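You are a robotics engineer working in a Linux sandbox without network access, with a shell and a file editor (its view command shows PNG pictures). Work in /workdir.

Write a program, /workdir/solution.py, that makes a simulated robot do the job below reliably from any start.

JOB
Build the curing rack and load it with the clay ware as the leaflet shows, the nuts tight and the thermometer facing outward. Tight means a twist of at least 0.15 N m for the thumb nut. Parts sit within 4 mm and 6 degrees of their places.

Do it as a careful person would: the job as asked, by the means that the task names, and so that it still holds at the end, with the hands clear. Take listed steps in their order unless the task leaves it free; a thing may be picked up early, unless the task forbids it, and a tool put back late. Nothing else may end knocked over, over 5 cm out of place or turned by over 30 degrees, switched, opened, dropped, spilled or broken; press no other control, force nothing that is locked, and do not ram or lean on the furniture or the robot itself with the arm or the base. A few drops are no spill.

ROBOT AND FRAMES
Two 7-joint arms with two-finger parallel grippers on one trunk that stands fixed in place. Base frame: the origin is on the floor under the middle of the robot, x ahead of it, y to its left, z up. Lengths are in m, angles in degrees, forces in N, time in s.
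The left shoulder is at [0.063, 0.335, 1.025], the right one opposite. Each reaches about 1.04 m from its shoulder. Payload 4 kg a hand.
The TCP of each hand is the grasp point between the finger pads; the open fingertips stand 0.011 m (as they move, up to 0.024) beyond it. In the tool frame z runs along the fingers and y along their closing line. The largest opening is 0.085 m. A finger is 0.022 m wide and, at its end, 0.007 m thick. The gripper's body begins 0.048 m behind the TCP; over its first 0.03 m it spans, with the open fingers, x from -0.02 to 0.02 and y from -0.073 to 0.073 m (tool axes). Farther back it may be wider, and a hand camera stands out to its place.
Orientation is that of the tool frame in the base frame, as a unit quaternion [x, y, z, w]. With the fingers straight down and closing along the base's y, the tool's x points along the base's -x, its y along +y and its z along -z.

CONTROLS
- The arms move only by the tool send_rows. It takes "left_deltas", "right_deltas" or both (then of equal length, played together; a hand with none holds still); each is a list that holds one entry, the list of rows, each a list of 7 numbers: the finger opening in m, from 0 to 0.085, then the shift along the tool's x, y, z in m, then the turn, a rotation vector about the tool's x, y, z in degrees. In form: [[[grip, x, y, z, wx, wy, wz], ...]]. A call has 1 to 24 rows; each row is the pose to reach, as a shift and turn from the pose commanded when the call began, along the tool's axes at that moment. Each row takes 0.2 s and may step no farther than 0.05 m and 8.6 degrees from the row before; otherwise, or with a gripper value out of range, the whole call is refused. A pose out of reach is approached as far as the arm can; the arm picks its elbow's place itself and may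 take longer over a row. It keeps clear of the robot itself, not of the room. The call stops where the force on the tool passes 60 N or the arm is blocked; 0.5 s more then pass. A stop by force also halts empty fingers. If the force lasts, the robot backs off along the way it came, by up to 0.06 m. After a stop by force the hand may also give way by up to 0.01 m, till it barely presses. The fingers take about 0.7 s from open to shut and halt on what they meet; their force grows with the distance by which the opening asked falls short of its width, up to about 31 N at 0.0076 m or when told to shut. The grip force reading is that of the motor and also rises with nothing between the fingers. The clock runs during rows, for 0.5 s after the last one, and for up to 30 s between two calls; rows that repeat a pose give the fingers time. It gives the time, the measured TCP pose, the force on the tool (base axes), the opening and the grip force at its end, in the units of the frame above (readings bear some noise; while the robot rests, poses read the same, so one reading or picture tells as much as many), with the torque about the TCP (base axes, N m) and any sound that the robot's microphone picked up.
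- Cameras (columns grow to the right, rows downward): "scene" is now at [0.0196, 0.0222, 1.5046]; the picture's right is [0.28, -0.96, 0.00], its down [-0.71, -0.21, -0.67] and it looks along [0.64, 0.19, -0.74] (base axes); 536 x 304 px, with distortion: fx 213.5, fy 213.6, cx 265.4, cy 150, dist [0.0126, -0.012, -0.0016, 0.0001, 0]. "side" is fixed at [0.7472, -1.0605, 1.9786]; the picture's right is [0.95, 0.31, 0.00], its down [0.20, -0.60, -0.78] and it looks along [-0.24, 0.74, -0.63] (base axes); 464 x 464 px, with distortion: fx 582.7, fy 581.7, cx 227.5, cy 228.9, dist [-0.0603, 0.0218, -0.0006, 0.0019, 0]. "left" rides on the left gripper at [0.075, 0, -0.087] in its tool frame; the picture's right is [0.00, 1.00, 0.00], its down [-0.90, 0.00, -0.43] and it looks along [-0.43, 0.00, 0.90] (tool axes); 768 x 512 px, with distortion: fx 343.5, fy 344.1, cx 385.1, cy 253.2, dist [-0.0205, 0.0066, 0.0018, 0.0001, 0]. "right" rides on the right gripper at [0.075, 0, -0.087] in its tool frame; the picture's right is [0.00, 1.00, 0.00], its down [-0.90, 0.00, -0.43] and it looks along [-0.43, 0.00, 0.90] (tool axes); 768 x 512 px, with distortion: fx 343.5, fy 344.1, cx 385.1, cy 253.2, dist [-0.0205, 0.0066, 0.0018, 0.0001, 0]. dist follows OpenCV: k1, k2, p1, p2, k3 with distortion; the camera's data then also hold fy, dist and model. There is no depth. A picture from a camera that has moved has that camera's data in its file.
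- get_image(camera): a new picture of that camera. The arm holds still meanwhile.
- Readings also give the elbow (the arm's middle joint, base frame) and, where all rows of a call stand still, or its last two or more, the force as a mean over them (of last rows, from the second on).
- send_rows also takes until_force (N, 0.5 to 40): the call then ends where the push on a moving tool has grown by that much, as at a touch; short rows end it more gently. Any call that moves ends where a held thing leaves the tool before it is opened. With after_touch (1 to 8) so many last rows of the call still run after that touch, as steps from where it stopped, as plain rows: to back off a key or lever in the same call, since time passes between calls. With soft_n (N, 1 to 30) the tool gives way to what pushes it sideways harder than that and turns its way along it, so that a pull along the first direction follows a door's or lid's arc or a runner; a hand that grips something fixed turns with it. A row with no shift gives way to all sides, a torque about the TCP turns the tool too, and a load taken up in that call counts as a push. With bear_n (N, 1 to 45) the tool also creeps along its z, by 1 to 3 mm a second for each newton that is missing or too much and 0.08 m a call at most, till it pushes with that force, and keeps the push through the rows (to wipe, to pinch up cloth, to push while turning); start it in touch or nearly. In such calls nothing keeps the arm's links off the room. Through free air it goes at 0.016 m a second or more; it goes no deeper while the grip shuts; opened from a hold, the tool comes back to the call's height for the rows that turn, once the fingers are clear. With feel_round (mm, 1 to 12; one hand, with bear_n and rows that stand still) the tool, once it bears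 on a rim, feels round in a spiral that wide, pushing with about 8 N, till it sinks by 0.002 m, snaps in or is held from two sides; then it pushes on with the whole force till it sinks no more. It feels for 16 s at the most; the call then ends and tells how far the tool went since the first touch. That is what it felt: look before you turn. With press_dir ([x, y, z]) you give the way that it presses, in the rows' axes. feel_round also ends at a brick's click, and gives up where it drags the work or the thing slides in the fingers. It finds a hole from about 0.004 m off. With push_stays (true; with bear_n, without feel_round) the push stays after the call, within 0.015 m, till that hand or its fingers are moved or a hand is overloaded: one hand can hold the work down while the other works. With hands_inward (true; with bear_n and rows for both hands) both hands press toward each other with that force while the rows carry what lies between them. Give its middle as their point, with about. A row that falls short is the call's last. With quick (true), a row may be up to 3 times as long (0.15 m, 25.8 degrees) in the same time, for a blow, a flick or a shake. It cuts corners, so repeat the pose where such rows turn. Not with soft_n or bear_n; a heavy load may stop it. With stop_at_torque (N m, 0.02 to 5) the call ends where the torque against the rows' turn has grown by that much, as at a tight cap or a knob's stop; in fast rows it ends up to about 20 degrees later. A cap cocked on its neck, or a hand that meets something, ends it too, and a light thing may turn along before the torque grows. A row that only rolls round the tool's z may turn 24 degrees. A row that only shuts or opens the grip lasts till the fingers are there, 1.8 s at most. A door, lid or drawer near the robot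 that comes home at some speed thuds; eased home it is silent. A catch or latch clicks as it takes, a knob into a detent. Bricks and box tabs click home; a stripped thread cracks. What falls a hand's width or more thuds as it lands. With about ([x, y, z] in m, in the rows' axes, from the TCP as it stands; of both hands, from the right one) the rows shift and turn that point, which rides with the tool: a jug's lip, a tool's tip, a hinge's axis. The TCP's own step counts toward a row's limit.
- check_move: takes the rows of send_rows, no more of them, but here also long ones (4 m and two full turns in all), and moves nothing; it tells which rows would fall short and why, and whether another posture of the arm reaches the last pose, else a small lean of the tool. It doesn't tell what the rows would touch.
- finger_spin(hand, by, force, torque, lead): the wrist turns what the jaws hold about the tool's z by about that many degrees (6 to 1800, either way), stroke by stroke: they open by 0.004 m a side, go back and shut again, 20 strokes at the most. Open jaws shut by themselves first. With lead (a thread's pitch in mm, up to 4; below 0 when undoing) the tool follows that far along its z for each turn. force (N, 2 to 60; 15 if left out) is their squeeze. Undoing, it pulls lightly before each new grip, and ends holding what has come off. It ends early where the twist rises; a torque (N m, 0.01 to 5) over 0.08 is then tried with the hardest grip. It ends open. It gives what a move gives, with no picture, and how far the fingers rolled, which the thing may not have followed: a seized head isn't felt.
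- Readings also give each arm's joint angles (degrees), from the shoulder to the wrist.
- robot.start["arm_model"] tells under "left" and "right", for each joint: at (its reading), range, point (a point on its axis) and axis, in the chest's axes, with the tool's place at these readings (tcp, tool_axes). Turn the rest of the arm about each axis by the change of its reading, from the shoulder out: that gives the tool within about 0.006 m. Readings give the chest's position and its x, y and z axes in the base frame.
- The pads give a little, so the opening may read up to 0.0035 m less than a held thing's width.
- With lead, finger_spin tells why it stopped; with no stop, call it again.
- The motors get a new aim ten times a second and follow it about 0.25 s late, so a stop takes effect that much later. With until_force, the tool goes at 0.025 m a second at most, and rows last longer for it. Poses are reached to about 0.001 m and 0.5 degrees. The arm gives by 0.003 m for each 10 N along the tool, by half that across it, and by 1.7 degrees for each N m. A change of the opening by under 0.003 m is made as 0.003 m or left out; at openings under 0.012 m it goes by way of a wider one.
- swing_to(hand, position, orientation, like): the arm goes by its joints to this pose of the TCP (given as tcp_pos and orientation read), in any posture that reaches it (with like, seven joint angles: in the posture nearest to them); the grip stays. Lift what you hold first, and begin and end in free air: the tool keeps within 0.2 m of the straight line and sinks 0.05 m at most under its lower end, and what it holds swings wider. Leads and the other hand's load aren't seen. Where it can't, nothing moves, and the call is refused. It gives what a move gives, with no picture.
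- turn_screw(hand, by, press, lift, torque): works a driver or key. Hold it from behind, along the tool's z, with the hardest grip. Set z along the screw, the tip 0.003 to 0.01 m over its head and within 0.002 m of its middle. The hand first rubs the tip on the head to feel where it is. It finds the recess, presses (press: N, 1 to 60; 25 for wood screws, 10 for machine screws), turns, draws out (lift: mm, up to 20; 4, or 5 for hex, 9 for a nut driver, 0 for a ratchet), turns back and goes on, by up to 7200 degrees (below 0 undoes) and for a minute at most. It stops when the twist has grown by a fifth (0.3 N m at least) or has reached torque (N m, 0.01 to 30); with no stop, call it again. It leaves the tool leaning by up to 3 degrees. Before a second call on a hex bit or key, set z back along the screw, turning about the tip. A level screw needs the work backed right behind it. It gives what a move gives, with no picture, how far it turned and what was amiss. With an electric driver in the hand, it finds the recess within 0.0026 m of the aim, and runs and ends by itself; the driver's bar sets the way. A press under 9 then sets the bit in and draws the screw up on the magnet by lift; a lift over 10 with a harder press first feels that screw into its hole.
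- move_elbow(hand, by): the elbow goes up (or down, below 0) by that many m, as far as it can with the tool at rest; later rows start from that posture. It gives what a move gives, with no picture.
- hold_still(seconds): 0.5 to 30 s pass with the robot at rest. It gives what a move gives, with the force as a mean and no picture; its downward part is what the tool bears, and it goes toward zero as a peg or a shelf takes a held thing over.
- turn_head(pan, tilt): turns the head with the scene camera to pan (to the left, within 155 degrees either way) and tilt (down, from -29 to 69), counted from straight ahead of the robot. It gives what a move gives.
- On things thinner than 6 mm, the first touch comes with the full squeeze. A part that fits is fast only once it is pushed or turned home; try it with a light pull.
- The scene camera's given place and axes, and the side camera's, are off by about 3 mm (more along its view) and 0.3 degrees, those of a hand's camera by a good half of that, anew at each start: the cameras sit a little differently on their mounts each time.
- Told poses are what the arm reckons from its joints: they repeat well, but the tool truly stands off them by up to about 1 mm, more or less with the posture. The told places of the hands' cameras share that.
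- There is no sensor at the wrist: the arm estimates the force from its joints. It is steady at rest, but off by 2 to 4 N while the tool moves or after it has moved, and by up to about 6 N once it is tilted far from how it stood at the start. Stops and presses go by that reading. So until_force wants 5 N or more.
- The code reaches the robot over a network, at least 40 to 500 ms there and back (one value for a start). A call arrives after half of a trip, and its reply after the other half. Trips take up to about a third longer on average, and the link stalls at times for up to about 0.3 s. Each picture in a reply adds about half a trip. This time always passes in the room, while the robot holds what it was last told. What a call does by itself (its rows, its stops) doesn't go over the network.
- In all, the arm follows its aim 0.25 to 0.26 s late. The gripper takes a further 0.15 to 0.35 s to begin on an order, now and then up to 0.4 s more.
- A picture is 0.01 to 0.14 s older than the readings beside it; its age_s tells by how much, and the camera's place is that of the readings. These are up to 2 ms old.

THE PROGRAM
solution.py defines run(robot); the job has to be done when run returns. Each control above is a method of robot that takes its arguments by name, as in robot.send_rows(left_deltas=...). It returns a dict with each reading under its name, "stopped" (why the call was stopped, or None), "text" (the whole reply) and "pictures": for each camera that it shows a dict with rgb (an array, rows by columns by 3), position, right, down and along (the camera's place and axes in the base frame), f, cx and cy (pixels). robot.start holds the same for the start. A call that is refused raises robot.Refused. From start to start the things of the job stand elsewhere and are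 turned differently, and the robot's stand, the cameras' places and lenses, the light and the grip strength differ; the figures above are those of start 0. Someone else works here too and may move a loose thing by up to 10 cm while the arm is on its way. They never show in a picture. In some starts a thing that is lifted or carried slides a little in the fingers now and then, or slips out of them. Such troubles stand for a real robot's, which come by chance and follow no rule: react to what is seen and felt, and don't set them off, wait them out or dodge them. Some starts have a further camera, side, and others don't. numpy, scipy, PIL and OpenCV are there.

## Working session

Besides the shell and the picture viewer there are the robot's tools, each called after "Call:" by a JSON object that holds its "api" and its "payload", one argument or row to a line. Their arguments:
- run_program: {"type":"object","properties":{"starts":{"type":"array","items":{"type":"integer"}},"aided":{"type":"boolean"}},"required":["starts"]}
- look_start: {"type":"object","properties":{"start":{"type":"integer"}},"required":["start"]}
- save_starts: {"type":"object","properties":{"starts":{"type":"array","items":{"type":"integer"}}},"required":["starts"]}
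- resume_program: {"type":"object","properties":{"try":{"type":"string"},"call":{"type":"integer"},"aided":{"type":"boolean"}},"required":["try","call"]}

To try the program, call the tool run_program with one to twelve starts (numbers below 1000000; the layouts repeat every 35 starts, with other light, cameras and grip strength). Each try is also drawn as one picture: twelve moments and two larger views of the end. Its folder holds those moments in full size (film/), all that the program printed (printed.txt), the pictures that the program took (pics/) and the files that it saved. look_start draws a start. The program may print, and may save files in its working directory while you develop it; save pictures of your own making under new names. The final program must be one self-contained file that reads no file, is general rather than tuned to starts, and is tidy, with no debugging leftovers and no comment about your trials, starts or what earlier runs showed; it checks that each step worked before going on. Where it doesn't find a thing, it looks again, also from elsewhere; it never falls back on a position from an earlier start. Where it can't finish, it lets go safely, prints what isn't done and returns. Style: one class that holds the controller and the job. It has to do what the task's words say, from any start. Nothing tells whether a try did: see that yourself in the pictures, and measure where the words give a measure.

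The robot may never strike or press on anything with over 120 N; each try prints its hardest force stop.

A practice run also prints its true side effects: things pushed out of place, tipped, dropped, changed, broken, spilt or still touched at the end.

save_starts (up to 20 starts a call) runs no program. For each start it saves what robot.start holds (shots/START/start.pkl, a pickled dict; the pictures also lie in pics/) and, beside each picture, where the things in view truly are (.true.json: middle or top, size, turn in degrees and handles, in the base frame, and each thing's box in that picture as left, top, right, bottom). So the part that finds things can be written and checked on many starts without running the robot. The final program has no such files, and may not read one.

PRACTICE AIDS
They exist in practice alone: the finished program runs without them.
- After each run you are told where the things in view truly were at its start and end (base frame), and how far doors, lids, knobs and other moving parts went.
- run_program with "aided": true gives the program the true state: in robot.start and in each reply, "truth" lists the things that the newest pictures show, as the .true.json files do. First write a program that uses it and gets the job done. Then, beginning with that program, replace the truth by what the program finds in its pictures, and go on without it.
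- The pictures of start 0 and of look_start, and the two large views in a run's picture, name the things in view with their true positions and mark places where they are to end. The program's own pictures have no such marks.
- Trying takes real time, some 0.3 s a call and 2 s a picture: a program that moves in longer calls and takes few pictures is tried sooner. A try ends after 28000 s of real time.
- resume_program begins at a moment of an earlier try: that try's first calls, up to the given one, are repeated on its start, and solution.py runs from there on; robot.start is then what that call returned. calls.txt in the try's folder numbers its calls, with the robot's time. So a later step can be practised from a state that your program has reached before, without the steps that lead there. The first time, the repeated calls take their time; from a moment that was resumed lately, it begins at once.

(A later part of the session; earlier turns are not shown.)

```bash
cd /workdir && cat src/p2.py
```

```text
# ------------------------------------------------------------------- pictures


def make_view(picture, opening=None, mount=np.eye(4)):
    """A picture, undistorted, with its projection; for a hand's camera also the hand at this opening."""
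    told = shift(*picture["position"])
    told[:3, :3] = Rotation.from_matrix(np.array([picture["right"], picture["down"], picture["along"]]).T).as_matrix()
    lens = np.array([[picture["f"], 0, picture["cx"]], [0, picture.get("fy", picture["f"]), picture["cy"]], [0, 0, 1]])
    rgb = np.ascontiguousarray(picture["rgb"][..., :3], np.float32)
    maps = cv2.initUndistortRectifyMap(lens, np.array(picture.get("dist", [0] * 5), float), None, lens,
                                       rgb.shape[1::-1], cv2.CV_32FC1)
    rgb = cv2.GaussianBlur(cv2.remap(rgb, *maps, cv2.INTER_CUBIC, borderMode=cv2.BORDER_REPLICATE), (0, 0), 0.7)
    view = Record(rgb=np.maximum(rgb, 0), lens=lens, projection=lens @ inverse(told @ mount)[:3],
                  eye=(told @ mount)[:3, 3], tool=told @ inverse(CAMERA), maps={})
    view.dx, view.dy = (cv2.Sobel(view.rgb, -1, i, 1 - i, scale=0.125) for i in (1, 0))
    view.hand = [] if opening is None else [thing(hand_kind(round(opening * 1000)), view.tool)]
    view.clear = uncovered(view, view.hand)
    return view


def project(view, points):
    image = points @ view.projection[:, :3].T + view.projection[:, 3]
    return image[..., :2] / np.maximum(image[..., 2:], 0.005)


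def sample(image, pixels):
    """Values of an image at a two-dimensional array of pixels; zero outside it."""
    return cv2.remap(image, np.clip(pixels, -9, 9999).astype(np.float32), None, cv2.INTER_LINEAR)


def uncovered(view, parts):
    """The mask of the pixels that none of the parts covers."""
    mask = np.zeros(view.rgb.shape[:2], np.uint8)
    mask[4:-4, 4:-4] = 1
    for part in parts:
        for piece in part.kind.solids:
            outline = cv2.convexHull(project(view, carry(part.pose, piece.points)).clip(-9999, 9999).astype(np.int32))
            cv2.fillConvexPoly(mask, outline, 0)
            cv2.polylines(mask, [outline], True, 0, 9)
    return mask


def camera_mount(views):
    """How a hand's camera sits off its told place, from the edges of the open fingers."""
    edges = np.vstack([np.c_[np.linspace(a, b, 49)[np.linspace(1, 47, n).round().astype(int)],
                             np.tile(np.subtract(b, a), (n, 1))] for a, b, n in FINGER_EDGES]) / 1000
    edges = np.vstack([edges, edges * [1, -1, 1, -1, 1, -1]])
    spread = np.array([0.001, 0.001, 0.002, 0.09, 0.09, 0.09, 0.3])

    def mount(x):
        return shift(*x[:3]) @ turn(*x[3:6])

    def pixels(x, ahead=0.0):
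        image = carry(inverse(CAMERA @ mount(x)), edges[:, :3] + ahead * edges[:, 3:]) @ views[0].lens.T
        return image[:, :2] / image[:, 2:]

    def rises(view, x, steps):
        places = pixels(x)[:, None] + steps[:, None] * normals[:, None]
        return sample(view.dx, places).mean(2) * normals[:, :1] + sample(view.dy, places).mean(2) * normals[:, 1:]

    x, rows = np.zeros(7), np.arange(len(edges))
    normals = (pixels(x, 0.01) - pixels(x))[:, ::-1] * [1, -1]
    normals /= norm(normals)[:, None]
    slopes = np.stack([((pixels(1e-4 * way) - pixels(x)) * normals).sum(1) / 1e-4 for way in np.eye(7)[:3]])
    profiles = np.mean([rises(view, x, np.arange(-40, 40.1, 0.5)).clip(0, 10) for view in views], 0)
    grid = np.array(list(itertools.product(*[np.arange(-r, r + 0.1, 0.4) / 1000 for r in (5, 5, 8)])))
    x[:3] = grid[profiles[rows, (2 * (grid @ slopes + 40)).round().astype(int).clip(0, 160)].sum(1).argmax()]
    for reach in (2.5, 1.5):
        steps, start = np.arange(-reach - 0.5, reach + 0.6, 0.5), pixels(x)
        profiles = np.array([rises(view, x, steps) for view in views])
        best = profiles[..., 1:-1].argmax(2) + 1
        a, b, c = (np.take_along_axis(profiles, best[..., None] + i, 2)[..., 0] for i in (-1, 0, 1))
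        offsets, sure = steps[best] + 0.25 * (a - c) / np.minimum(a - 2 * b + c, -1e-6), (b > 2.5) & (b >= a) & (b >= c)
        x = least_squares(lambda y: np.r_[(((pixels(y) - start) * normals).sum(1) + y[6] - offsets)[sure],
                                          np.tile(0.1 * y / spread, 40 * len(views))],
                          x, loss="cauchy", f_scale=0.4, x_scale=spread).x
    return mount(x)


def hidden(view, points, part, margin):
    """Which points the part, grown by the margin, hides from the camera."""
    def nearby(body):
        along = np.clip(((body.middle - local) * sight).sum(1) / (sight * sight).sum(1), 0, 1)
        return np.flatnonzero(norm(local + along[:, None] * sight - body.middle) < body.radius + abs(margin))

    back = inverse(part.pose)
    local = carry(back, points)
    sight = carry(back, view.eye) - local
    near, found = nearby(part.kind), np.zeros(len(points), bool)
    if len(near):
        normals, offsets = part.kind.planes[:, :3].T, part.kind.planes[:, 3] - margin
        rate = sight[near] @ normals + 1e-12
        cross = -(local[near] @ normals + offsets) / rate
        enter = np.maximum.reduceat(np.where(rate < 0, cross, 0), part.kind.first_planes, 1).clip(0)
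        found[near] = (enter < np.minimum.reduceat(np.where(rate > 0, cross, 1), part.kind.first_planes, 1)).any(1)
    return found


def silhouette(view, points, count):
    """Evenly spaced points of the outline of a convex cloud, each with the outline's direction."""
    pixels = project(view, points).astype(np.float32)
    order = cv2.convexHull(pixels, returnPoints=False)[:, 0]
    order = np.r_[order, order[0]]
    length = np.r_[0, np.cumsum(norm(np.diff(pixels[order], axis=0)))]
    count = int(np.clip(length[-1] / 4, 8, count))
    steps = ((np.arange(count) + 0.5) * length[-1] / count + [[0], [-1.5], [1.5]]) % (length[-1] + 1e-6)
    here, before, after = np.stack([np.interp(steps, length, points[order, i]) for i in range(3)], 2)
    return np.hstack([here, (after - before) / (norm(after - before)[:, None] + 1e-12)])


def visible_edges(view, parts, others=None):
    """Points on the parts' edges that the camera sees, and the edges' normals in the picture.

    With others given, what these, the hand and the picture's border hide is left out as well."""
    edges = []
    for part in parts:
        edges.append(np.hstack([carry(part.pose, part.kind.edges[:, :3]), part.kind.edges[:, 3:] @ part.pose[:3, :3].T]))
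        edges += [silhouette(view, carry(part.pose, piece.skin), 64) for piece in part.kind.solids if piece.skin is not None]
    edges = np.vstack(edges)
    points = edges[:, :3]
    pixels = project(view, points)
    along = project(view, points + 1e-4 * edges[:, 3:]) - pixels
    seen = norm(along) > 0.02 * 1e-4 * view.lens[0, 0] / norm(points - view.eye)
    blockers = [(part, -0.0005) for part in parts]
    if others is not None:
        seen &= ((pixels > 5) & (pixels < np.array(view.rgb.shape[1::-1]) - 6)).all(1)
        blockers += [(part, 0.001) for part in view.hand + others]
    for part, margin in blockers:
        if seen.any():
            seen[seen] = ~hidden(view, points[seen], part, margin)
    along = along[seen] / norm(along[seen])[:, None]
    return points[seen], np.c_[along[:, 1], -along[:, 0]]


def nearest_edges(view, points, normals, reach):
    """For each point, how many pixels along its normal the best picture edge lies, and its strength."""
    steps = np.arange(-reach - 0.5, reach + 0.6, 0.5)
    pixels = project(view, points)[:, None] + steps[:, None] * normals[:, None]
    dx, dy = sample(view.dx, pixels), sample(view.dy, pixels)
    nx, ny = normals[:, 0, None, None], normals[:, 1, None, None]
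    across, aside = norm(dx * nx + dy * ny), norm(dy * nx - dx * ny)
    inner = across[:, 1:-1]
    peak = (inner >= across[:, 2:]) & (inner > across[:, :-2]) & (aside[:, 1:-1] < 0.6 * inner)
    merit = peak * np.sqrt(inner) * np.exp(-(steps[1:-1] / reach) ** 2)
    rows, best = np.arange(len(points)), merit.argmax(1) + 1
    a, b, c = (across[rows, best + i] for i in (-1, 0, 1))
    return steps[best] + 0.25 * (a - c) / np.minimum(a - 2 * b + c, -1e-6), b * peak.any(1)


def fit(view, parts, others, freedom, reaches=(5, 3, 2, 2), pivot=None, focus=1.0):
    """Moves the parts as one body onto the picture's edges.

    freedom is the likely size of the shift along and the turn about each axis of the pivot; edges farther from
    it than focus count less. Returns the motion, its quality (0 to about 2) and the share of edges in view."""
    pivot = shift(*middle_of(parts[0])) if pivot is None else pivot
    scale = np.r_[freedom[:3], np.radians(freedom[3:])]
    total, motion = np.zeros(6), np.eye(4)
    for reach in (*reaches, None):
        points, normals = visible_edges(view, moved(parts, motion), others)
        if len(points) < 8:
            return Record(motion=motion, quality=0.0, share=0.0)
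        offsets, strength = nearest_edges(view, points, normals, reach or 2)
        if reach is None:
            break
        pixels, arms = project(view, points), points - carry(motion, pivot[:3, 3])
        ways = [pivot[:3, i] for i in range(3)] + [np.cross(pivot[:3, i], arms) for i in range(3)]
        slopes = np.stack([((project(view, points + 1e-5 * way) - pixels) * normals).sum(1) for way in ways], 1) * scale / 1e-5
        step, trust = np.zeros(6), np.minimum(strength / 8, 1) / (1 + (norm(arms) / focus) ** 2)
        for spread in (reach, reach / 2, reach / 4, reach / 4):
            weights = trust / (1 + ((offsets - slopes @ step) / spread) ** 2)
            step = np.linalg.solve(slopes.T @ (slopes * weights[:, None]) + np.eye(6), slopes.T @ (weights * offsets) - total)
        total += step
        motion = pivot @ shift(*(total * scale)[:3]) @ turn(*np.degrees(total * scale)[3:]) @ inverse(pivot)
    match = np.mean(np.minimum(strength / 4, 1) * (abs(offsets) < 1.2))
    likeness = scan(view, thing(parts[0].kind, motion @ parts[0].pose), points, normals, np.zeros((1, 3)), 1.5)[0]
    return Record(motion=motion, quality=match + likeness,
                  share=len(points) / max(len(visible_edges(view, moved(parts, motion))[0]), 1))


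def direction_map(view, blur):
    """Edge directions as doubled angles, so that texture averages out; and where the view is clear."""
    if blur not in view.maps:
        xx, yy, xy = ((a * b) @ np.ones(3, np.float32) for a, b in
                      ((view.dx, view.dx), (view.dy, view.dy), (view.dx, view.dy)))
        weight = view.clear / (xx + yy + 30)
        layers = cv2.merge([(xx - yy) * weight, 2 * xy * weight, view.clear.astype(np.float32)])
        view.maps[blur] = cv2.GaussianBlur(layers, (0, 0), blur)
    return view.maps[blur]


def tint_map(view, tint):
    """How well each pixel has the tint (0 to 1) against the picture's usual colour; and where the view is clear."""
    if tint not in view.maps:
        logs = np.log(view.rgb + 6)
        red, green, blue = cv2.split(logs - np.median(logs[::4, ::4][view.clear[::4, ::4] > 0], axis=0).astype(np.float32))
        value = {"dark": (-0.5 - green) / 0.5,
                 "blue": (blue - red - 0.45) / 0.3,
                 "brass": (green - blue - 0.3) / 0.3,
                 "steel": np.minimum((blue - red + 0.15) / 0.4, (green + 0.8) / 0.3)}[tint]
        view.maps[tint] = cv2.merge([np.clip(value, 0, 1) * view.clear, view.clear.astype(np.float32)])
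    return view.maps[tint]


def scan(view, part, points, normals, offsets, blur):
    """How well the picture shows these edges, and the part's tint within its outline, at each of the offsets."""
    moves = (view.projection[:, :3] @ offsets.T).astype(np.float32)[:, None]

    def values(image, places):
        u, v, w = (view.projection[:, :3] @ places.T + view.projection[:, 3:]).astype(np.float32)[..., None] + moves
        w = 1 / np.maximum(w, 0.02)
        return cv2.remap(image, u * w, v * w, cv2.INTER_LINEAR)

    found, (nx, ny) = values(direction_map(view, blur), points), normals.T.astype(np.float32)
    score = (nx * nx - ny * ny) @ found[..., 0] + 2 * nx * ny @ found[..., 1]
    score /= np.maximum(found[..., 2].sum(0), 0.6 * len(points))
    for piece in part.kind.solids:
        if piece.tint:
            middle = carry(part.pose, piece.middle)
            spokes = silhouette(view, carry(part.pose, piece.points), 12)[:, :3] - middle
            for weight, length in ((0.6, 0.7), (-0.6, 1.15 + 0.004 / norm(spokes)[:, None])):
                tinted, clear = values(tint_map(view, piece.tint), middle + length * spokes).sum(0).T
                score += weight * tinted / np.maximum(clear, 0.4 * len(spokes))
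    return score


def sightings(view, parts, guesses, half, count, mask=None):
    """The most promising motions of the parts within half a square's side of each of the guessed ones.

    With a mask, only places count where the part's middle falls on it."""
    part = parts[0]
    blur = 4.0 if part.kind.radius > 0.1 else 1.5
    stride = 1.5 * blur * max(view.eye[2] - middle_of(part)[2], 0.15) / view.lens[0, 0]
    steps = np.linspace(-half, half, 1 + 2 * int(np.ceil(half / stride)))
    offsets = np.stack(np.meshgrid(steps, steps, 0), -1).reshape(-1, 3)
    peaks = []
    for guess in guesses:
        group, scores = moved(parts, guess), np.zeros(len(offsets), np.float32)
        usable = scores == 0 if mask is None else sample(mask, project(view, middle_of(group[0]) + offsets)[None])[0] > 0
        points, normals = visible_edges(view, group) if usable.any() else ((), ())
        if len(points):
            few = np.linspace(0, len(points) - 1, min(len(points), 50 if mask is not None else 200)).astype(int)
            scores[usable] = scan(view, group[0], points[few], normals[few], offsets[usable], blur)
            scores *= scores == cv2.dilate(scores.reshape(len(steps), -1), np.ones((5, 5))).ravel()
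            peaks += [(scores[i], shift(*offsets[i]) @ guess) for i in np.argsort(-scores)[:3] if scores[i] > 0]
    kept = []
    for _, motion in sorted(peaks, key=lambda peak: -peak[0]):
        points = carry(motion @ part.pose, part.kind.points)
        if all(norm(points - other).max() > 3 * stride for _, other in kept):
            kept.append((motion, points))
            if len(kept) == count:
                break
    return [motion for motion, _ in kept]


def yaw_step(part):
    return 4.0 if part.kind.radius > 0.04 and norm(part.kind.points[:, :2]).max() > 0.1 else 15.0


def is_round(part):
    return part.kind.symmetry == ROUND and abs(part.pose[2, 2]) > 0.8


def locate(view, parts, others, half=0.01, sweep=0.0):
    """Finds parts that lie level within half of their poses and turned by no more than sweep."""
    part, count = parts[0], 0 if is_round(parts[0]) else int(sweep / yaw_step(parts[0]))
    pivot = shift(*middle_of(part))
    guesses = [pivot @ turn(z=i * yaw_step(part)) @ inverse(pivot) for i in range(-count, count + 1)]
    results = []
    for guess in [np.eye(4)] + sightings(view, parts, guesses, half, 2 if count == 0 else 3):
        result = fit(view, moved(parts, guess), others, [0.004, 0.004, 0.0005, 0, 0, 0 if is_round(part) else yaw_step(part)],
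                     (6, 4, 3, 2, 2) if part.kind.radius > 0.1 else (4, 3, 2))
        result.motion = result.motion @ guess
        results.append(result)
    return max(results, key=lambda result: result.quality)


def find(views, parts, known, number):
    """Searches the views for like groups of parts, given as one stands at the origin. Returns rated motions."""
    part, large = parts[0], parts[0].kind.radius > 0.1
    period = 360 / part.kind.symmetry if part.pose[2, 2] > 0.8 else 360
    yaws = [0] if is_round(part) else np.arange(0, period, yaw_step(part) * (1 if large else 1.5))
    half = 0.5 if large else 0.05
    tiles = [(0.5, 0.1)] if large else list(itertools.product(np.arange(0.25, 0.9, 0.1), np.arange(-0.6, 0.8, 0.1)))
    rough = []
    for view in views:
        mask = uncovered(view, view.hand + known)
        shown = [tile for tile in tiles if large or mask_meets(view, mask, middle_of(part) + (*tile, 0), half)]
        guesses = [shift(*tile) @ turn(z=yaw) for tile in shown for yaw in yaws]
        for guess in sightings(view, parts, guesses, half, 4 if large else 10, mask):
            result = fit(view, moved(parts, guess), known, [0.004, 0.004, 0, 0, 0, 0 if is_round(part) else yaw_step(part)],
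                         (6, 4, 2) if large else (3, 2))
            rough.append((result.quality * min(2 * result.share, 1), result.motion @ guess))
    rated = []
    for _, guess in apart(rough, part, 0.01)[:2 * number + 3]:
        group = moved(parts, guess)
        results = [locate(view, group, known, 0.008, min(period / 2, 8 if large else 45)) for view in views
                   if mask_meets(view, view.clear, middle_of(group[0]), 0)]
        results = [result for result in results if result.share > 0.5]
        if results:
            best = max(results, key=lambda result: result.quality)
            rated.append((sum(result.quality for result in results) / (len(results) + 0.2), best.motion @ guess))
    return apart(rated, part, part.kind.radius * 0.6)


def find_leaflet(scene, views):
    """The leaflet's stand as the head sees it, measured more closely where a hand's view shows enough of it."""
    leaflet = [thing(LEAFLET, shift(z=COUNTER))]
    guesses = [shift(0.6, 0.1) @ turn(z=yaw) for yaw in range(-20, 21, 4)]
    options = [moved(leaflet, guess) for guess in sightings(scene, leaflet, guesses, 0.3, 8)]
    results = [(locate(scene, option, [], 0.03, 4), option) for option in options]
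    result, leaflet = max(results, key=lambda pair: pair[0].quality)
    leaflet = moved(leaflet, result.motion)
    for view in views:
        result = fit(view, leaflet, [], [0.008, 0.008, 0, 0, 0, 1.5], (12, 8, 4, 2))
        if result.share > 0.2 and result.quality > 1.2:
            leaflet = moved(leaflet, result.motion)
    return leaflet


def mask_meets(view, mask, middle, half):
    """Whether some of a level square around the middle falls on the mask."""
    points = middle + np.array(list(itertools.product((-half, 0, half), (-half, 0, half), (0,))))
    return sample(mask, project(view, points)[None]).any()


def apart(rated, part, distance):
    """The rated motions, best first, without those that put the part near a better one."""
    kept = []
    for rating, motion in sorted(rated, key=lambda pair: -pair[0]):
        if all(norm(carry(motion - other, middle_of(part)))[0] > distance for _, other in kept):
            kept.append((rating, motion))
    return kept
```

```bash
cd /workdir && cat src/p3.py
```

```text
# ----------------------------------------------------------------------- arms

SIDES = {"left": 1, "right": -1}
REACH, UPPER_ARM, FOREARM = 0.722, 0.4208, 0.3143


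def wrist_of(hand, tool):
    """The way from the shoulder to the wrist."""
    return tool[:3, 3] - 0.3095 * tool[:3, 2] - (0.06, 0.33 * SIDES[hand], 1.025)


def bearing(vector):
    return np.degrees(np.arctan2(vector[1], vector[0]))


def joint_angles(hand, tool):
    """The arm's joint angles for a tool pose, with the elbow up."""
    wrist, side = wrist_of(hand, tool), SIDES[hand]
    elbow = np.arccos(np.clip((wrist @ wrist - UPPER_ARM ** 2 - FOREARM ** 2) / (2 * UPPER_ARM * FOREARM), -1, 1))
    lean = np.arccos(wrist[2] / norm(wrist)) - np.arctan2(FOREARM * np.sin(elbow), UPPER_ARM + FOREARM * np.cos(elbow))
    rest = (turn(z=bearing(wrist)) @ turn(y=np.degrees(lean + elbow))).T @ tool
    return np.degrees([-side * np.radians(bearing(wrist)), lean, 0, elbow, side * np.arctan2(rest[1, 2], rest[0, 2]),
                       np.arccos(np.clip(rest[2, 2], -1, 1)), side * np.arctan2(-rest[2, 1], rest[2, 0])])


def strain(hand, tool):
    """How awkward a tool pose is for the arm; infinite where it is out of range."""
    span, tilt = norm(wrist_of(hand, tool)), angle_between(tool[:3, 2], -UP)
    if not 0.36 < span < REACH or tilt > 62:
        return np.inf
    bend, roll = np.abs(joint_angles(hand, tool)[5:])
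    if bend > 112 or roll > 160:
        return np.inf
    return (max(span - 0.64, 0) / 0.08) ** 2 + (roll / 160) ** 4 + (tilt / 45) ** 2


def within_reach(hand, tool):
    """The pose, drawn level toward the shoulder as far as the arm's length demands."""
    wrist = wrist_of(hand, tool)
    excess = norm(wrist[:2]) - np.sqrt(max((REACH + 0.004) ** 2 - wrist[2] ** 2, 0))
    return shift(*(-max(excess, 0) * wrist[:2] / norm(wrist[:2]))) @ tool


def tilt_and_yaw(hand, tool):
    """Splits a tool's turn into a tilt and a yaw that is counted within the last joint's range."""
    axis = np.cross(-UP, tool[:3, 2])
    tilt = axis / (norm(axis) + 1e-12) * angle_between(-UP, tool[:3, 2])
    ahead = bearing(wrist_of(hand, tool))
    return np.r_[tilt, ahead + (heading(turn(*-tilt) @ tool @ DOWN) - ahead) % 360]


def glide(hand, start, goal, stride=0.03):
    """Poses along a straight way on which the last joint stays within its range."""
    a, b = (np.r_[pose[:3, 3], tilt_and_yaw(hand, pose)] for pose in (start, goal))
    count = int(np.ceil(max(norm(b[:3] - a[:3]) / stride, norm(b[3:] - a[3:]) / 6.5, 1)))
    return [shift(*p[:3]) @ turn(*p[3:6]) @ turn(z=p[6]) @ DOWN for p in np.linspace(a, b, count + 1)[1:]]


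def gap(a, b):
    """A lower bound of the distance between two parts."""
    def beyond(one, other):
        points = carry(inverse(other.pose) @ one.pose, one.kind.points)
        heights = np.minimum.reduceat(points @ other.kind.planes[:, :3].T + other.kind.planes[:, 3], one.kind.first_points)
        return np.maximum.reduceat(heights, other.kind.first_planes, 1)

    rough = norm(middle_of(a) - middle_of(b)) - a.kind.radius - b.kind.radius
    return rough if rough > 0.02 else np.maximum(beyond(a, b), beyond(b, a).T).min()


def clearance(body, obstacles):
    return min([1.0] + [gap(a, b) for a in body for b in obstacles])


def lowest(part):
    return carry(part.pose, part.kind.points)[:, 2].min()


def hand_body(opening):
    return [thing(hand_kind(round(opening * 1000)), np.eye(4)), thing(WRIST, np.eye(4))]


def crowding(tool, kind_of, obstacles):
    """How tight the hand stands among the obstacles around a part of this kind; infinite if it would touch."""
    body = moved(hand_body(kind_of.opening), tool)
    room = min(clearance(body[:1], obstacles), clearance(body[1:], obstacles) - 0.006, lowest(body[1]) - BOARD - 0.02)
    return np.inf if room < 0.0015 else (max(0.01 - room, 0) / 0.008) ** 2


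def easiest(hand, tools, kind_of, obstacles):
    """The cost and the index of the best of these tool poses for taking or leaving a part."""
    strains = [max(strain(hand, tool), strain(hand, shift(z=kind_of.hover) @ tool)) for tool in tools]
    best = (np.inf, 0)
    for i in np.argsort(strains):
        if strains[i] >= best[0]:
            break
        best = min(best, (strains[i] + crowding(tools[i], kind_of, obstacles), i))
    return best


def grasp_on(part, grip):
    """The tool pose of a grip on the part, raised so that the fingertips clear what the part rests on."""
    tool = part.pose @ grip
    fingers = thing(hand_kind(round(part.kind.width * 1000)), tool)
    floor = part.pose[2, 3] if part.pose[2, 2] > 0.99 else lowest(part)
    return shift(z=max(floor + part.kind.spare - lowest(fingers), 0)) @ tool


def stroke_range(hand, nut_pose, grip, obstacles):
    """The longest clockwise stroke of the hand about an upright nut: its first yaw and its length."""
    yaws = np.arange(0, -720, -10)
    tools = [nut_pose @ turn(z=yaw) @ grip for yaw in yaws[:36]]
    free = [strain(hand, tool) < np.inf and crowding(tool, NUT, obstacles) < np.inf for tool in tools]
    lengths = [len(list(itertools.takewhile(bool, (free + free)[i:i + 36]))) for i in range(36)]
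    return yaws[np.argmax(lengths)], 10 * (max(lengths) - 1)


def route(hand, start, goal, body, obstacles):
    """Poses from start to goal: up, across at the lowest height that is clear, and down."""
    def at(pose, height, back):
        return shift(-back, 0, height - pose[2, 3]) @ pose

    floor = max(start[2, 3], goal[2, 3])
    choices = [(height, back) for height in np.arange(floor, max(floor + 0.01, 1.26), 0.015) for back in (0, 0.08, 0.16)]
    best = (-np.inf, [])
    for height, back in sorted(choices, key=lambda choice: choice[0] + choice[1] / 2):
        corners = [start, at(start, height, 0), at(start, height, back), at(goal, height, back), at(goal, height, 0), goal]
        legs = [glide(hand, a, b) for a, b in zip(corners, corners[1:]) if not np.allclose(a, b)]
        path, room = [], 1.0
        for pose in itertools.chain(*legs):
            path.append(within_reach(hand, pose))
            if min(norm(path[-1][:2, 3] - end[:2, 3]) + norm(rotation_vector(inverse(end) @ pose)) / 100
                   for end in (start, goal)) > 0.004:
                room = min(room, clearance(moved(body, path[-1]), obstacles), 1.0 if norm(wrist_of(hand, pose)) > 0.33 else -1.0)
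            if room <= best[0]:
                break
        if room > best[0]:
            best = (room, path)
        if room > 0.012:
            break
    return best[1]


def overlook(x, y, height=1.33):
    """The tool pose whose camera looks straight down from here."""
    return shift(x, y, height) @ turn(z=-90) @ turn(x=180) @ inverse(CAMERA)
```

```bash
cd /workdir && cat src/p4.py
```

```text
# ------------------------------------------------------------------------ job

LOOKOUTS = {"left": [(0.42, 0.12), (0.42, 0.46), (0.62, 0.46)], "right": [(0.42, -0.2), (0.6, -0.3)]}
STOCK = [(PAN, 1, "left"), (DECK, 1, "left"), (POT, 3, "right"), (BEAKER, 3, "right"), (NUT, 4, "right"),
         (POST, 4, "left"), (THERMOMETER, 1, "right")]
SURE = 0.95
TOUCH = 6.0


class Job:
    """The controller and the job. A step that fails raises RuntimeError and is tried anew."""

    def __init__(self, robot):
        self.robot, self.state = robot, dict(robot.start)
        self.opening = {hand: 0.085 for hand in SIDES}
        self.mount = {hand: np.eye(4) for hand in SIDES}
        self.things, self.seats, self.load = [], [], None

    # -------------------------------------------------------------- controller

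    def order(self, control, **arguments):
        """Calls a control and keeps its readings. Returns why it stopped, if it did."""
        reply = getattr(self.robot, control)(**arguments)
        self.state.update(reply)
        if self.load:
            self.load.part.pose = self.tool(self.load.hand) @ inverse(self.load.grip)
        return reply["stopped"]

    def tool(self, hand):
        pose = shift(*self.state[hand + "_tcp_pos"])
        pose[:3, :3] = Rotation.from_quat(self.state[hand + "_orientation"]).as_matrix()
        return pose

    def send(self, hand, rows, **options):
        return self.order("send_rows", **{hand + "_deltas": [np.asarray(rows, float).tolist()]}, **options)

    def follow(self, hand, path, **options):
        """Moves the tool through the poses. Returns why it stopped, if it did."""
        path = list(path)
        while path:
            back, last, rows = inverse(self.tool(hand)), np.zeros(6), []
            while path and len(rows) < 23 and norm(last[3:]) < 110:
                pose = back @ path[0]
                step = np.r_[pose[:3, 3], rotation_vector(pose)] - last
                excess = max(norm(step[:3]) / 0.045, norm(step[3:]) / 8.4, 1)
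                last = last + step / excess
                rows.append([self.opening[hand], *last])
                path = path[1:] if excess == 1 else path
            stopped = self.send(hand, rows + rows[-1:] * (not path), **options)
            if stopped:
                return stopped
        return None

    def nudge(self, hand, motion, **options):
        return self.follow(hand, [motion @ self.tool(hand)], **options)

    def jaws(self, hand, opening):
        self.opening[hand] = opening
        self.send(hand, [[opening] + [0] * 6] * 2)

    def swing(self, hand, goal):
        self.order("swing_to", hand=hand, position=goal[:3, 3].tolist(), like=joint_angles(hand, goal).tolist(),
                   orientation=Rotation.from_matrix(goal[:3, :3]).as_quat().tolist())

    def travel(self, hand, goal):
        """Brings the tool to the goal over everything in the way, with the other arm put aside."""
        for other in SIDES:
            if other != hand and norm(self.tool(other)[:2, 3] - self.parking(other)[:2, 3]) > 0.03:
                self.drive(other, self.parking(other))
        self.drive(hand, goal)

    def drive(self, hand, goal):
        body = hand_body(max(self.state[hand + "_width"], self.opening[hand]))
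        if self.load and self.load.hand == hand:
            body.append(thing(self.load.part.kind, inverse(self.load.grip)))
        obstacles = self.besides([self.load.part] if self.load else [])
        stopped = self.follow(hand, route(hand, self.tool(hand), goal, body, obstacles))
        self.check_load()
        if stopped:
            raise RuntimeError(f"the {hand} arm was stopped on its way: {stopped}")
        miss = inverse(self.tool(hand)) @ within_reach(hand, goal)
        if norm(miss[:3, 3]) > 0.008 or norm(rotation_vector(miss)) > 3:
            self.follow(hand, [within_reach(hand, shift(z=0.08) @ self.tool(hand))])
            self.swing(hand, within_reach(hand, shift(z=0.08) @ goal))
            self.follow(hand, glide(hand, self.tool(hand), goal))
            self.check_load()

    @staticmethod
    def parking(hand):
        return overlook(0.36, 0.55 * SIDES[hand])

    def check_load(self):
        if self.load and abs(self.state[self.load.hand + "_width"] - self.load.part.kind.width) > 0.007:
            raise RuntimeError(f"the {self.load.part.kind.name} is not in the fingers as it should be")

    def picture(self, camera):
        return self.robot.get_image(camera=camera)["pictures"][camera]

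    def look(self, hand):
        view = make_view(self.picture(hand), self.state[hand + "_width"], self.mount[hand])
        if self.load and self.load.hand == hand:
            self.load.part.pose = view.tool @ inverse(self.load.grip)
        return view

    # ------------------------------------------------------------ what is where

    def besides(self, parts):
        return [other for other in self.things if all(other is not part for part in parts)]

    def family(self, part):
        """The part and all that is joined with it."""
        def root(one):
            return root(one.base) if one.base else one
        return [part] + [other for other in self.besides([part]) if root(other) is root(part)]

    def displace(self, part, motion):
        for member in self.family(part):
            member.pose = motion @ member.pose

    def survey(self):
        """Calibrates the hands' cameras and finds all parts."""
        views = {}
        for hand, lookouts in LOOKOUTS.items():
            self.swing(hand, self.parking(hand))
        scene = make_view(self.picture("scene"))
        for hand, lookouts in LOOKOUTS.items():
            pictures = []
            for x, y in lookouts:
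                self.travel(hand, overlook(x, y))
                pictures.append(self.picture(hand))
            self.mount[hand] = camera_mount([make_view(picture) for picture in pictures])
            views[hand] = [make_view(picture, 0.085, self.mount[hand]) for picture in pictures]
        self.things += find_leaflet(scene, views["left"] + views["right"])
        for kind_of, number, side in STOCK:
            number -= self.collect(views[side], kind_of, number)
            number -= self.collect(views["left"] + views["right"], kind_of, number) if number else 0
            if number:
                raise RuntimeError(f"{number} of the {kind_of.name}s can't be found")

    def collect(self, views, kind_of, number):
        """Adds up to so many parts of a kind that the views show standing. Returns their number."""
        pose = shift(z=COUNTER if kind_of is PAN else BOARD)
        group = [thing(one, pose) for one in (kind_of, kind_of.holder) if one]
        found = [moved(group, motion) for rating, motion in find(views, group, self.things, number)[:number] if rating > SURE]
        for parts in found:
            parts[0].base = parts[1] if kind_of.holder else None
            self.things += parts
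        return len(found)

    def examine(self, view, part):
        """Measures a part that is at rest about where it is known to be. Tells whether it is there."""
        group = self.family(part) if part.base and part.base.kind is part.kind.holder else [part]
        others = self.besides(group)
        best = locate(view, group, others, 0.012, 15 if part.kind.radius < 0.1 else 4)
        if len(group) == 1:
            spin = 0 if is_round(part) else 3
            free = fit(view, moved(group, best.motion), others, [0.004, 0.004, 0.008, 8, 8, spin], (6, 5, 4, 3, 2, 2))
            pose = free.motion @ best.motion @ part.pose
            level = min(self.levels(part), key=lambda height: abs(height - pose[2, 3]))
            flat = shift(*(carry(pose, part.kind.middle)[0, :2]), level) @ turn(z=heading(pose))
            best = fit(view, [thing(part.kind, flat)], others, [0.003, 0.003, 0.0005, 0, 0, spin], (4, 3, 2, 2))
            best.motion = best.motion @ flat @ inverse(part.pose)
            if free.quality > best.quality + 0.08:
                best = Record(**{**vars(free), "motion": pose @ inverse(part.pose)})
        if best.quality < SURE or best.share < 0.25:
            return False
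        for member in group:
            member.pose = best.motion @ member.pose
        return True

    def levels(self, part):
        """The heights of what a part may stand on."""
        return [COUNTER, BOARD] + [(seat.host.pose @ seat.offset)[2, 3] for seat in self.seats if seat.kind is part.kind]

    def seek(self, part):
        """Looks for a part from above, first around where it was, until it is found."""
        group = self.family(part) if part.kind is PAN else [part]
        known, views = self.besides(group), []
        x, y = part.pose[:2, 3]
        spots = [(hand, spot) for hand, lookouts in LOOKOUTS.items() for spot in lookouts]
        spots.sort(key=lambda entry: norm(np.subtract(entry[1], (x - 0.1, y))))
        for hand, spot in [("left" if y > 0 else "right", (x - 0.14, y))] + spots:
            self.travel(hand, overlook(*spot))
            views.append(self.look(hand))
            upright = shift(z=COUNTER if part.kind is PAN else BOARD)
            rated = [(rating, motion @ stance) for stance in [upright] + [upright @ pose for pose in part.kind.lying]
                     for rating, motion in find(views[-2:], moved(group, stance @ inverse(part.pose)), known, 1)]
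            rating, pose = max(rated + [(0, None)], key=lambda pair: pair[0])
            if rating > SURE:
                if part.kind is not PAN:
                    part.base = None
                self.displace(part, pose @ inverse(part.pose))
                return
        raise RuntimeError(f"the {part.kind.name} can't be found")

    def measure_seat(self, view, seat):
        """Measures the rack around a seat. Tells whether it is there."""
        guides = [seat.host] if seat.kind is not NUT else [part for part in self.things if part.kind is DECK]
        guides += [part for part in self.family(seat.host) if part.kind is POST] if seat.kind is DECK else []
        result = locate(view, guides, self.besides(guides), 0.012, 4)
        if result.quality < 0.8:
            return False
        self.displace(seat.host, result.motion)
        pivot = shift(*(seat.host.pose @ seat.offset)[:3, 3])
        self.displace(seat.host, fit(view, guides, self.besides(guides), [0.002, 0.002, 0.0005, 0, 0, 0.5], (2, 2), pivot,
                                     1.0 if seat.kind is DECK else 0.05).motion)
        return True

    def measure_load(self, view):
        """Measures how the held part sits in the fingers."""
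        part = self.load.part
        pivot = view.tool @ shift(z=fingertip(part.kind.width) - 0.01)
        result = fit(view, [part], [], [0.001, 0.0004, 0.001, 0.5, 2, 0.5], (4, 3, 2, 2), pivot)
        part.pose = result.motion @ part.pose
        self.load.grip = inverse(part.pose) @ view.tool
        return result.quality > 0.6

    # ----------------------------------------------------------------- planning

    def plan(self, part, goal, onto_stud=False):
        """The easiest way for one hand to take the part and leave it at the goal."""
        kind_of, obstacles = part.kind, self.besides([part])
        best = Record(cost=np.inf)
        for hand, grip in itertools.product(SIDES, kind_of.grips):
            grasps = [grasp_on(part, spin @ grip) for spin in kind_of.spins]
            cost, i = easiest(hand, grasps, kind_of, obstacles)
            if cost < best.cost:
                more, spin = self.plan_release(hand, kind_of, inverse(part.pose) @ grasps[i], goal, obstacles, onto_stud)
                if cost + more < best.cost:
                    best = Record(cost=cost + more, hand=hand, grip=kind_of.spins[i] @ grip, spin=spin)
        return best

    @staticmethod
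    def plan_release(hand, kind_of, grip, goal, obstacles, onto_stud):
        """The cost of leaving a part in this grip at the goal, and the best of its like positions there."""
        if onto_stud:
            yaw, length = stroke_range(hand, goal @ shift(z=-0.004), grip, obstacles)
            return (np.inf if length < 90 else 1500 / length - 4.5), turn(z=yaw)
        cost, i = easiest(hand, [goal @ spin @ grip for spin in kind_of.spins], kind_of, obstacles)
        return cost, kind_of.spins[i]

    def free_spots(self, part):
        """Poses on the counter in front of the robot where the part can be set down for a while."""
        spots = [shift(x, y, COUNTER) for x in (0.33, 0.28) for y in (0, -0.08, 0.08, -0.16, 0.16)]
        return [spot for spot in spots if clearance([thing(part.kind, spot)], self.besides([part])) > 0.019
                and all(norm(spot[:2, 3] - other.pose[:2, 3]) > 0.08 for other in self.besides([part]))]

    # ------------------------------------------------------------- manipulation

    def pick(self, part, hand, grip):
        """Takes the part. Tells whether it was where it was expected."""
        kind_of = part.kind
        self.opening[hand] = kind_of.opening
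        self.travel(hand, shift(z=kind_of.hover) @ grasp_on(part, grip))
        if not self.examine(self.look(hand), part):
            self.seek(part)
            return False
        grasp = grasp_on(part, grip)
        self.follow(hand, [shift(z=kind_of.hover - 0.01) @ grasp])
        for _ in range(3):
            stopped = self.follow(hand, [grasp], until_force=TOUCH + 2)
            view = self.look(hand)
            if stopped or not self.examine(view, part):
                self.nudge(hand, shift(z=kind_of.hover))
                return False
            error = grasp_on(part, grip) @ inverse(view.tool)
            grasp = error @ self.tool(hand)
            if norm(grasp[:3, 3] - self.tool(hand)[:3, 3]) < 0.001 and norm(rotation_vector(error)) < 3:
                break
        self.jaws(hand, 0.0)
        held = inverse(view.tool) @ part.pose
        held[1, 3] -= (inverse(view.tool) @ grasp_on(part, grip))[1, 3]
        self.load, part.base = Record(part=part, hand=hand, grip=inverse(held)), None
        self.check_load()
        self.follow(hand, glide(hand, self.tool(hand), shift(z=kind_of.entry + 0.015) @ self.tool(hand), 0.01))
        self.check_load()
        return True

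    def release(self):
        """Opens the fingers and draws the hand up clear of the part."""
        part, hand = self.load.part, self.load.hand
        self.load = None
        self.jaws(hand, part.kind.opening)
        self.follow(hand, glide(hand, self.tool(hand), within_reach(hand, shift(z=part.kind.hover) @ self.tool(hand)), 0.015))

    def set_down(self, goal):
        """Leaves the held part on the counter."""
        hand = self.load.hand
        self.travel(hand, shift(z=0.02) @ goal @ self.load.grip)
        self.measure_load(self.look(hand))
        self.follow(hand, [shift(z=0.015) @ goal @ self.load.grip])
        self.nudge(hand, shift(z=-0.02), until_force=TOUCH)
        self.release()

    def align(self, seat, spin):
        """Brings the held part just above its seat, by sight."""
        part, hand = self.load.part, self.load.hand

        def goal(height):
            return shift(z=part.kind.entry + height) @ seat.host.pose @ seat.offset @ spin

        self.travel(hand, goal(0.02) @ self.load.grip)
        for attempt in range(6):
            view = self.look(hand)
            if not self.measure_seat(view, seat):
                self.seek(self.pan)
                self.travel(hand, goal(0.02) @ self.load.grip)
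                continue
            self.measure_load(view)
            error = goal(0.003) @ inverse(part.pose)
            offset, angle = carry(error, part.pose[:3, 3])[0] - part.pose[:3, 3], norm(rotation_vector(error))
            if offset[2] > -0.003 and norm(offset[:2]) < 0.0005 and angle < (0.25 if part.kind is DECK else 1.2):
                return
            if norm(offset[:2]) > 0.003:
                self.nudge(hand, shift(z=-min(offset[2], 0)) @ error)
            elif norm(offset) < 0.0015:
                error = shift(*(part.pose[:3, 3] + 0.6 * offset)) @ turn(*0.6 * rotation_vector(error)) @ shift(*-part.pose[:3, 3])
            self.follow(hand, [error @ view.tool @ inverse(view.tool) @ self.tool(hand)] if norm(offset[:2]) <= 0.003
                        else [shift(z=min(offset[2], 0)) @ self.tool(hand)])
            self.check_load()

    def insert(self, seat, spin):
        """Lowers the held part into its seat."""
        part, hand = self.load.part, self.load.hand

        def proud():
            return part.pose[2, 3] - (seat.host.pose @ seat.offset)[2, 3]

        for attempt in range(3):
            self.align(seat, spin)
            self.nudge(hand, shift(z=-proud() - 0.004), until_force=TOUCH)
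            self.check_load()
            if proud() > 0.5 * part.kind.entry and part.kind is not DECK:
                self.send(hand, [[0] * 7] * 3, bear_n=10, feel_round=3, press_dir=(-self.tool(hand)[2, :3]).tolist())
                self.check_load()
            if proud() < 0.5 * part.kind.entry:
                return
            self.nudge(hand, shift(z=0.008))
        raise RuntimeError(f"the {part.kind.name} doesn't go into its seat")

    def fill(self, seat, part):
        """Takes the part to the seat, by way of the counter if no hand can do it in one go."""
        goal = seat.host.pose @ seat.offset
        plan = self.plan(part, goal, part.kind is NUT)
        for spot in self.free_spots(part)[:2] if plan.cost > 4 else []:
            first, here = self.plan(part, spot), part.pose
            part.pose = spot
            second, part.pose = self.plan(part, goal, part.kind is NUT), here
            if first.cost + second.cost + 1 < plan.cost:
                if self.pick(part, first.hand, first.grip):
                    self.set_down(spot @ first.spin)
                return
        if plan.cost == np.inf:
            raise RuntimeError(f"no hand can bring the {part.kind.name} to its seat")
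        if not self.pick(part, plan.hand, plan.grip):
            return
        self.insert(seat, plan.spin)
        if part.kind is NUT:
            self.screw_down(seat)
        self.release()
        view = self.look(plan.hand)
        if self.measure_seat(view, seat) and self.examine(view, part) and self.sits(part, seat):
            seat.part, part.base = part, seat.host

    @staticmethod
    def sits(part, seat):
        error = inverse(seat.host.pose @ seat.offset) @ part.pose
        return norm(error[:2, 3]) < 0.003 and error[2, 3] < 0.003 and angle_between(error[:3, 2], UP) < 4

    def roll(self, hand, angle, axis, sink=0.0, **options):
        """Turns the hand clockwise about the upright through the axis point. Returns the stop and the angle made."""
        start = self.tool(hand)
        if angle_between(start[:3, 2], -UP) < 4:
            count = int(np.ceil(abs(angle) / (15 if options.get("bear_n") else 23)))
            rows = [[self.opening[hand], 0, 0, sink * i / count, 0, 0, angle * i / count] for i in range(1, count + 1)]
            stopped = self.send(hand, rows + rows[-1:], **options)
        else:
            steps = np.linspace(0, 1, int(abs(angle) / 7) + 2)[1:]
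            stopped = self.follow(hand, [shift(*axis[:2], -sink * t) @ turn(z=-angle * t) @ shift(*-axis[:2]) @ start
                                         for t in steps], **options)
        made = (np.sign(angle) * -heading(self.tool(hand) @ inverse(start)) + 20) % 360 - 20
        return stopped, made

    def screw_down(self, seat):
        """Turns the nut that sits on the stud's end until it is tight."""
        nut, hand, grip = self.load.part, self.load.hand, self.load.grip
        axis = nut.pose[:3, 3]
        _, stroke = stroke_range(hand, seat.host.pose @ seat.offset @ shift(z=-0.004), grip, self.besides([nut]))
        stroke = min(stroke, 300)
        stopped, made = self.roll(hand, stroke, axis, bear_n=5, press_dir=(-self.tool(hand)[2, :3]).tolist())
        total, stops = made, 0
        self.load = None
        while total < 3200 and stops < 2:
            self.jaws(hand, NUT.opening)
            tips = lowest(thing(hand_kind(26), self.tool(hand)))
            self.nudge(hand, shift(z=(seat.host.pose @ seat.offset)[2, 3] - min(total, 2100) / 360e3 + 0.0032 - tips))
            self.roll(hand, -made, axis)
            self.jaws(hand, 0.0)
            stopped, made = self.roll(hand, stroke, axis, stroke / 360e3, stop_at_torque=0.22)
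            total, stops = total + made, stops + 1 if stopped else 0
        nut.pose = seat.host.pose @ seat.offset @ shift(z=-0.0053)
        self.load = Record(part=nut, hand=hand, grip=inverse(nut.pose) @ self.tool(hand))

    def recover(self):
        """Gets the hands empty and clear after a step has failed."""
        if self.load:
            part, hand = self.load.part, self.load.hand
            if self.state[hand + "_width"] < part.kind.width - 0.007:
                self.release()
                self.seek(part)
            else:
                spot = self.free_spots(part)[0]
                self.set_down(spot @ self.plan_release(hand, part.kind, self.load.grip, spot, self.besides([part]), False)[1])

    # ---------------------------------------------------------------------- job

    def step(self, kind_of, places, hand):
        """Fills the seats at these places, the farthest from the hand first."""
        seats = [Record(kind=kind_of, host=host, offset=offset, part=None) for host, offset in places]
        self.seats += seats
        for seat in sorted(seats, key=lambda one: -norm(wrist_of(hand, one.host.pose @ one.offset @ DOWN))):
            for attempt in range(8):
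                loose = [part for part in self.things if part.kind is kind_of and all(part is not one.part for one in seats)]
                part = min(loose, key=lambda one: min(norm(one.pose[:2, 3] - (seat.host.pose @ seat.offset)[:2, 3]) * 10,
                                                      one.pose[0, 3]))
                try:
                    self.fill(seat, part)
                except (RuntimeError, self.robot.Refused) as trouble:
                    print(f"trying again: {trouble}")
                    self.recover()
                if seat.part:
                    break
            else:
                raise RuntimeError(f"a {kind_of.name} is not in its place")
        return [seat.part for seat in seats]

    def build(self):
        self.survey()
        self.pan = pan = next(part for part in self.things if part.kind is PAN)
        self.step(POT, [(pan, shift(x, 0, FLOOR)) for x in RINGS], "right")
        posts = self.step(POST, [(pan, shift(x, y, FLOOR)) for x, y in CORNERS], "left")
        facing = turn(z=0 if pan.pose[:3, 1] @ wrist_of("right", pan.pose @ DOWN) > 0 else 180)
        deck, = self.step(DECK, [(pan, shift(z=FLOOR + SHOULDER) @ facing)], "left")
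        self.step(NUT, [(post, shift(z=SHOULDER + PLATE + 0.0053)) for post in posts], "right")
        self.step(BEAKER, [(deck, shift(x, 0, PLATE)) for x in RINGS], "right")
        self.step(THERMOMETER, [(deck, BRASS_SOCKET)], "right")

    def run(self):
        try:
            self.build()
        except (RuntimeError, self.robot.Refused) as trouble:
            print(f"not done: {trouble}")
        for hand in SIDES:
            self.drive(hand, self.parking(hand))


def run(robot):
    Job(robot).run()
```

```bash
cd /workdir && cat dev/hooks.py dev/vis.py
```

```text
# ---- development hooks
import pickle, time, traceback
np.set_printoptions(precision=4, suppress=True, linewidth=200)
LOG = open("log.txt", "w", buffering=1)
NAMES = {'pan': 'blue oven pan', 'pot': 'little clay pot', 'beaker': 'clay beaker', 'post': 'square post', 'deck': 'upper deck', 'nut': 'thumb nut', 'thermometer': 'oven thermometer'}
DEV = Record(truth=[], pics=0, calls=0, depth=0, t0=time.process_time(), job=None, stop=None)
def say(*a):
    print(f"{DEV.job.state['clock']:7.1f} c{DEV.calls:<4d}" + ' ' * DEV.depth, *a, file=LOG)
def brief(p):
    m = middle_of(p)
    return f"{p.kind.name}({m[0]:.4f},{m[1]:.4f},{m[2]:.4f} y{heading(p.pose):.1f} t{angle_between(p.pose[:3, 2], UP):.1f})"
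def versus(p):
    L = [t for t in DEV.truth if t['name'] == NAMES.get(p.kind.name)]
    if not L:
        return brief(p)
    t = min(L, key=lambda t: norm(middle_of(p) - t['centre']))
    e = (middle_of(p) - t['centre']) * 1000
    per = 360 / p.kind.symmetry
    return brief(p) + f" err[{e[0]:.1f},{e[1]:.1f},{e[2]:.1f}" + (f" y{(heading(p.pose) - t['yaw'] + per / 2) % per - per / 2:.1f}" if per > 20 else '') + f" T{t['tilt']}]"
def wrap(name, show=None):
    inner = getattr(Job, name)
    def outer(self, *a, **k):
        DEV.job = self
        if show is None:
            say(name, *[brief(x) if hasattr(x, 'pose') else x for x in a if hasattr(x, 'pose') or isinstance(x, str)])
        DEV.depth += 1
        try:
            r = inner(self, *a, **k)
        except Exception as e:
            DEV.depth -= 1
            if not getattr(e, 'told', 0):
                say('!!', name, repr(e)); e.told = 1
            raise
        DEV.depth -= 1
        if show:
            text = show(self, r, *a, **k)
            if text: say(name, text)
        return r
    setattr(Job, name, outer)
def show_order(self, r, control, **k):
    DEV.calls += 1
    hand = k.get('hand') or ('left' if 'left_deltas' in k else 'right')
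    opts = {a: b for a, b in k.items() if not a.endswith('deltas') and a not in ('position', 'orientation', 'like', 'press_dir')}
    heard = self.state.pop('heard', None)
    if opts or r or heard:
        s = self.state
        return f"{control} {opts} -> {r} {heard or ''} z{s[hand + '_tcp_pos'][2]} F{s[hand + '_ft_force']} Tz{s[hand + '_ft_torque'][2]} w{s[hand + '_width']}"
def picture(self, camera):
    r = self.robot.get_image(camera=camera)
    DEV.calls += 1; DEV.pics += 1
    old, DEV.truth = DEV.truth, r.get('truth', [])
    p = r['pictures'][camera]
    cv2.imwrite(f"v{DEV.pics:03d}.jpg", p['rgb'][..., 2::-1], [cv2.IMWRITE_JPEG_QUALITY, 98, cv2.IMWRITE_JPEG_SAMPLING_FACTOR, cv2.IMWRITE_JPEG_SAMPLING_FACTOR_444])
    index = {id(t): i for i, t in enumerate(self.things)}
    pickle.dump(dict(pic={k: v for k, v in p.items() if k != 'rgb'}, truth=DEV.truth, camera=camera, call=DEV.calls, mount=self.mount.get(camera),
                     state={k: v for k, v in self.state.items() if k not in ('pictures', 'text', 'truth')},
                     things=[([n for n, k in globals().items() if k is t.kind][0], t.pose, index.get(id(t.base))) for t in self.things],
                     seats=[(s.kind.name.upper(), index[id(s.host)], s.offset, index.get(id(s.part))) for s in self.seats],
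                     mounts=self.mount, opening=self.opening,
                     load=self.load and (index[id(self.load.part)], self.load.hand, self.load.grip)), open(f"v{DEV.pics:03d}.pkl", 'wb'))
    return p
Job.picture = picture
_fit = fit
def fit(*a, **k):
    r = _fit(*a, **k); DEV.last = r
    return r
for name in ('pick', 'release', 'set_down', 'insert', 'screw_down', 'seek', 'recover'):
    wrap(name)
wrap('order', show_order)
wrap('survey', lambda self, r: '\n'.join([''] + ['     ' + brief(p) for p in self.things if p.kind.name != 'holder']))
wrap('examine', lambda self, r, view, part: f"v{DEV.pics} {r} {versus(part)} q{DEV.last.quality:.2f} s{DEV.last.share:.2f}")
wrap('measure_seat', lambda self, r, view, seat: f"v{DEV.pics} {r} {versus(seat.host)} q{DEV.last.quality:.2f}")
wrap('measure_load', lambda self, r, view: f"v{DEV.pics} {r} {versus(self.load.part)} q{DEV.last.quality:.2f} in{(inverse(self.load.grip) @ np.r_[self.load.part.kind.middle, 1])[:3] * 1000}")
wrap('roll', lambda self, r, hand, angle, *a, **k: angle > 0 and f"{angle:.0f} made {r[1]:.0f}")
wrap('fill', lambda self, r, seat, part: f"{'SEATED' if seat.part else 'open'} {versus(part)} cpu {time.process_time() - DEV.t0:.0f}")
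_run = run
def run(robot):
    try:
        _run(robot)
    except Exception:
        print(traceback.format_exc()[-1500:]); print(traceback.format_exc(), file=LOG)
    print('end', DEV.job.state['clock'], 'pics', DEV.pics, 'cpu', round(time.process_time() - DEV.t0))
import sys,glob,pickle,time
exec(open('/workdir/src/p1.py').read()+open('/workdir/src/p2.py').read()+open('/workdir/src/p3.py').read()+open('/workdir/src/p4.py').read())
np.set_printoptions(precision=4,suppress=True,linewidth=170)
import lib
from cam import save
from ef import tile
def mount_of(pics):
    x=lib.calib([lib.intool(lib.Cam(p)) for p in pics],lib.EE)[0]; return mount_from(x)
def mount_from(x):
    x=np.array(x); M=shift(*x[:3]); M[:3,:3]=Rotation.from_rotvec(x[3:6]).as_matrix().T; return M
M3={'left':mount_from([-0.00052, 0.00061, 0.00243, -0.00075, 6e-05, -0.00229]),'right':mount_from([0.00189, 0.00046, 0.00026, 0.00061, -0.00088, -0.00024])}
def ld(f): return pickle.load(open('/workdir/runs/'+f+'.pkl','rb'))
def paint(v,P=None,box=None,z=1,im=None,col=(0,255,0)):
    if im is None: im=cv2.resize((255*(v.rgb/255)**.8).clip(0,255).astype(np.uint8),None,fx=z,fy=z,interpolation=cv2.INTER_CUBIC)
    if P is not None:
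        for p in (project(v,P)+.5)*z-.5: cv2.circle(im,tuple(np.round(p).astype(int).tolist()),1 if z>1 else 0,col,-1)
    return im
KINDS={'blue oven pan':PAN,'little clay pot':POT,'clay beaker':BEAKER,'square post':POST,'upper deck':DECK,'thumb nut':NUT,'oven thermometer':THERMOMETER}
def truths(r):
    L=[]
    for t in r['truth']:
        k=KINDS.get(t['name'])
        if k is None: continue
        p=thing(k,shift(*t['centre'])@turn(z=t['yaw'])@shift(*-k.middle)); p.t=t; L.append(p)
    return L
def crop(v,im,P,z,m=20):
    q=project(v,P); a=np.clip(q.min(0)-m,0,[767,511]).astype(int); b=np.clip(q.max(0)+m,0,[767,511]).astype(int)
    return im[a[1]*z:b[1]*z,a[0]*z:b[0]*z]
```

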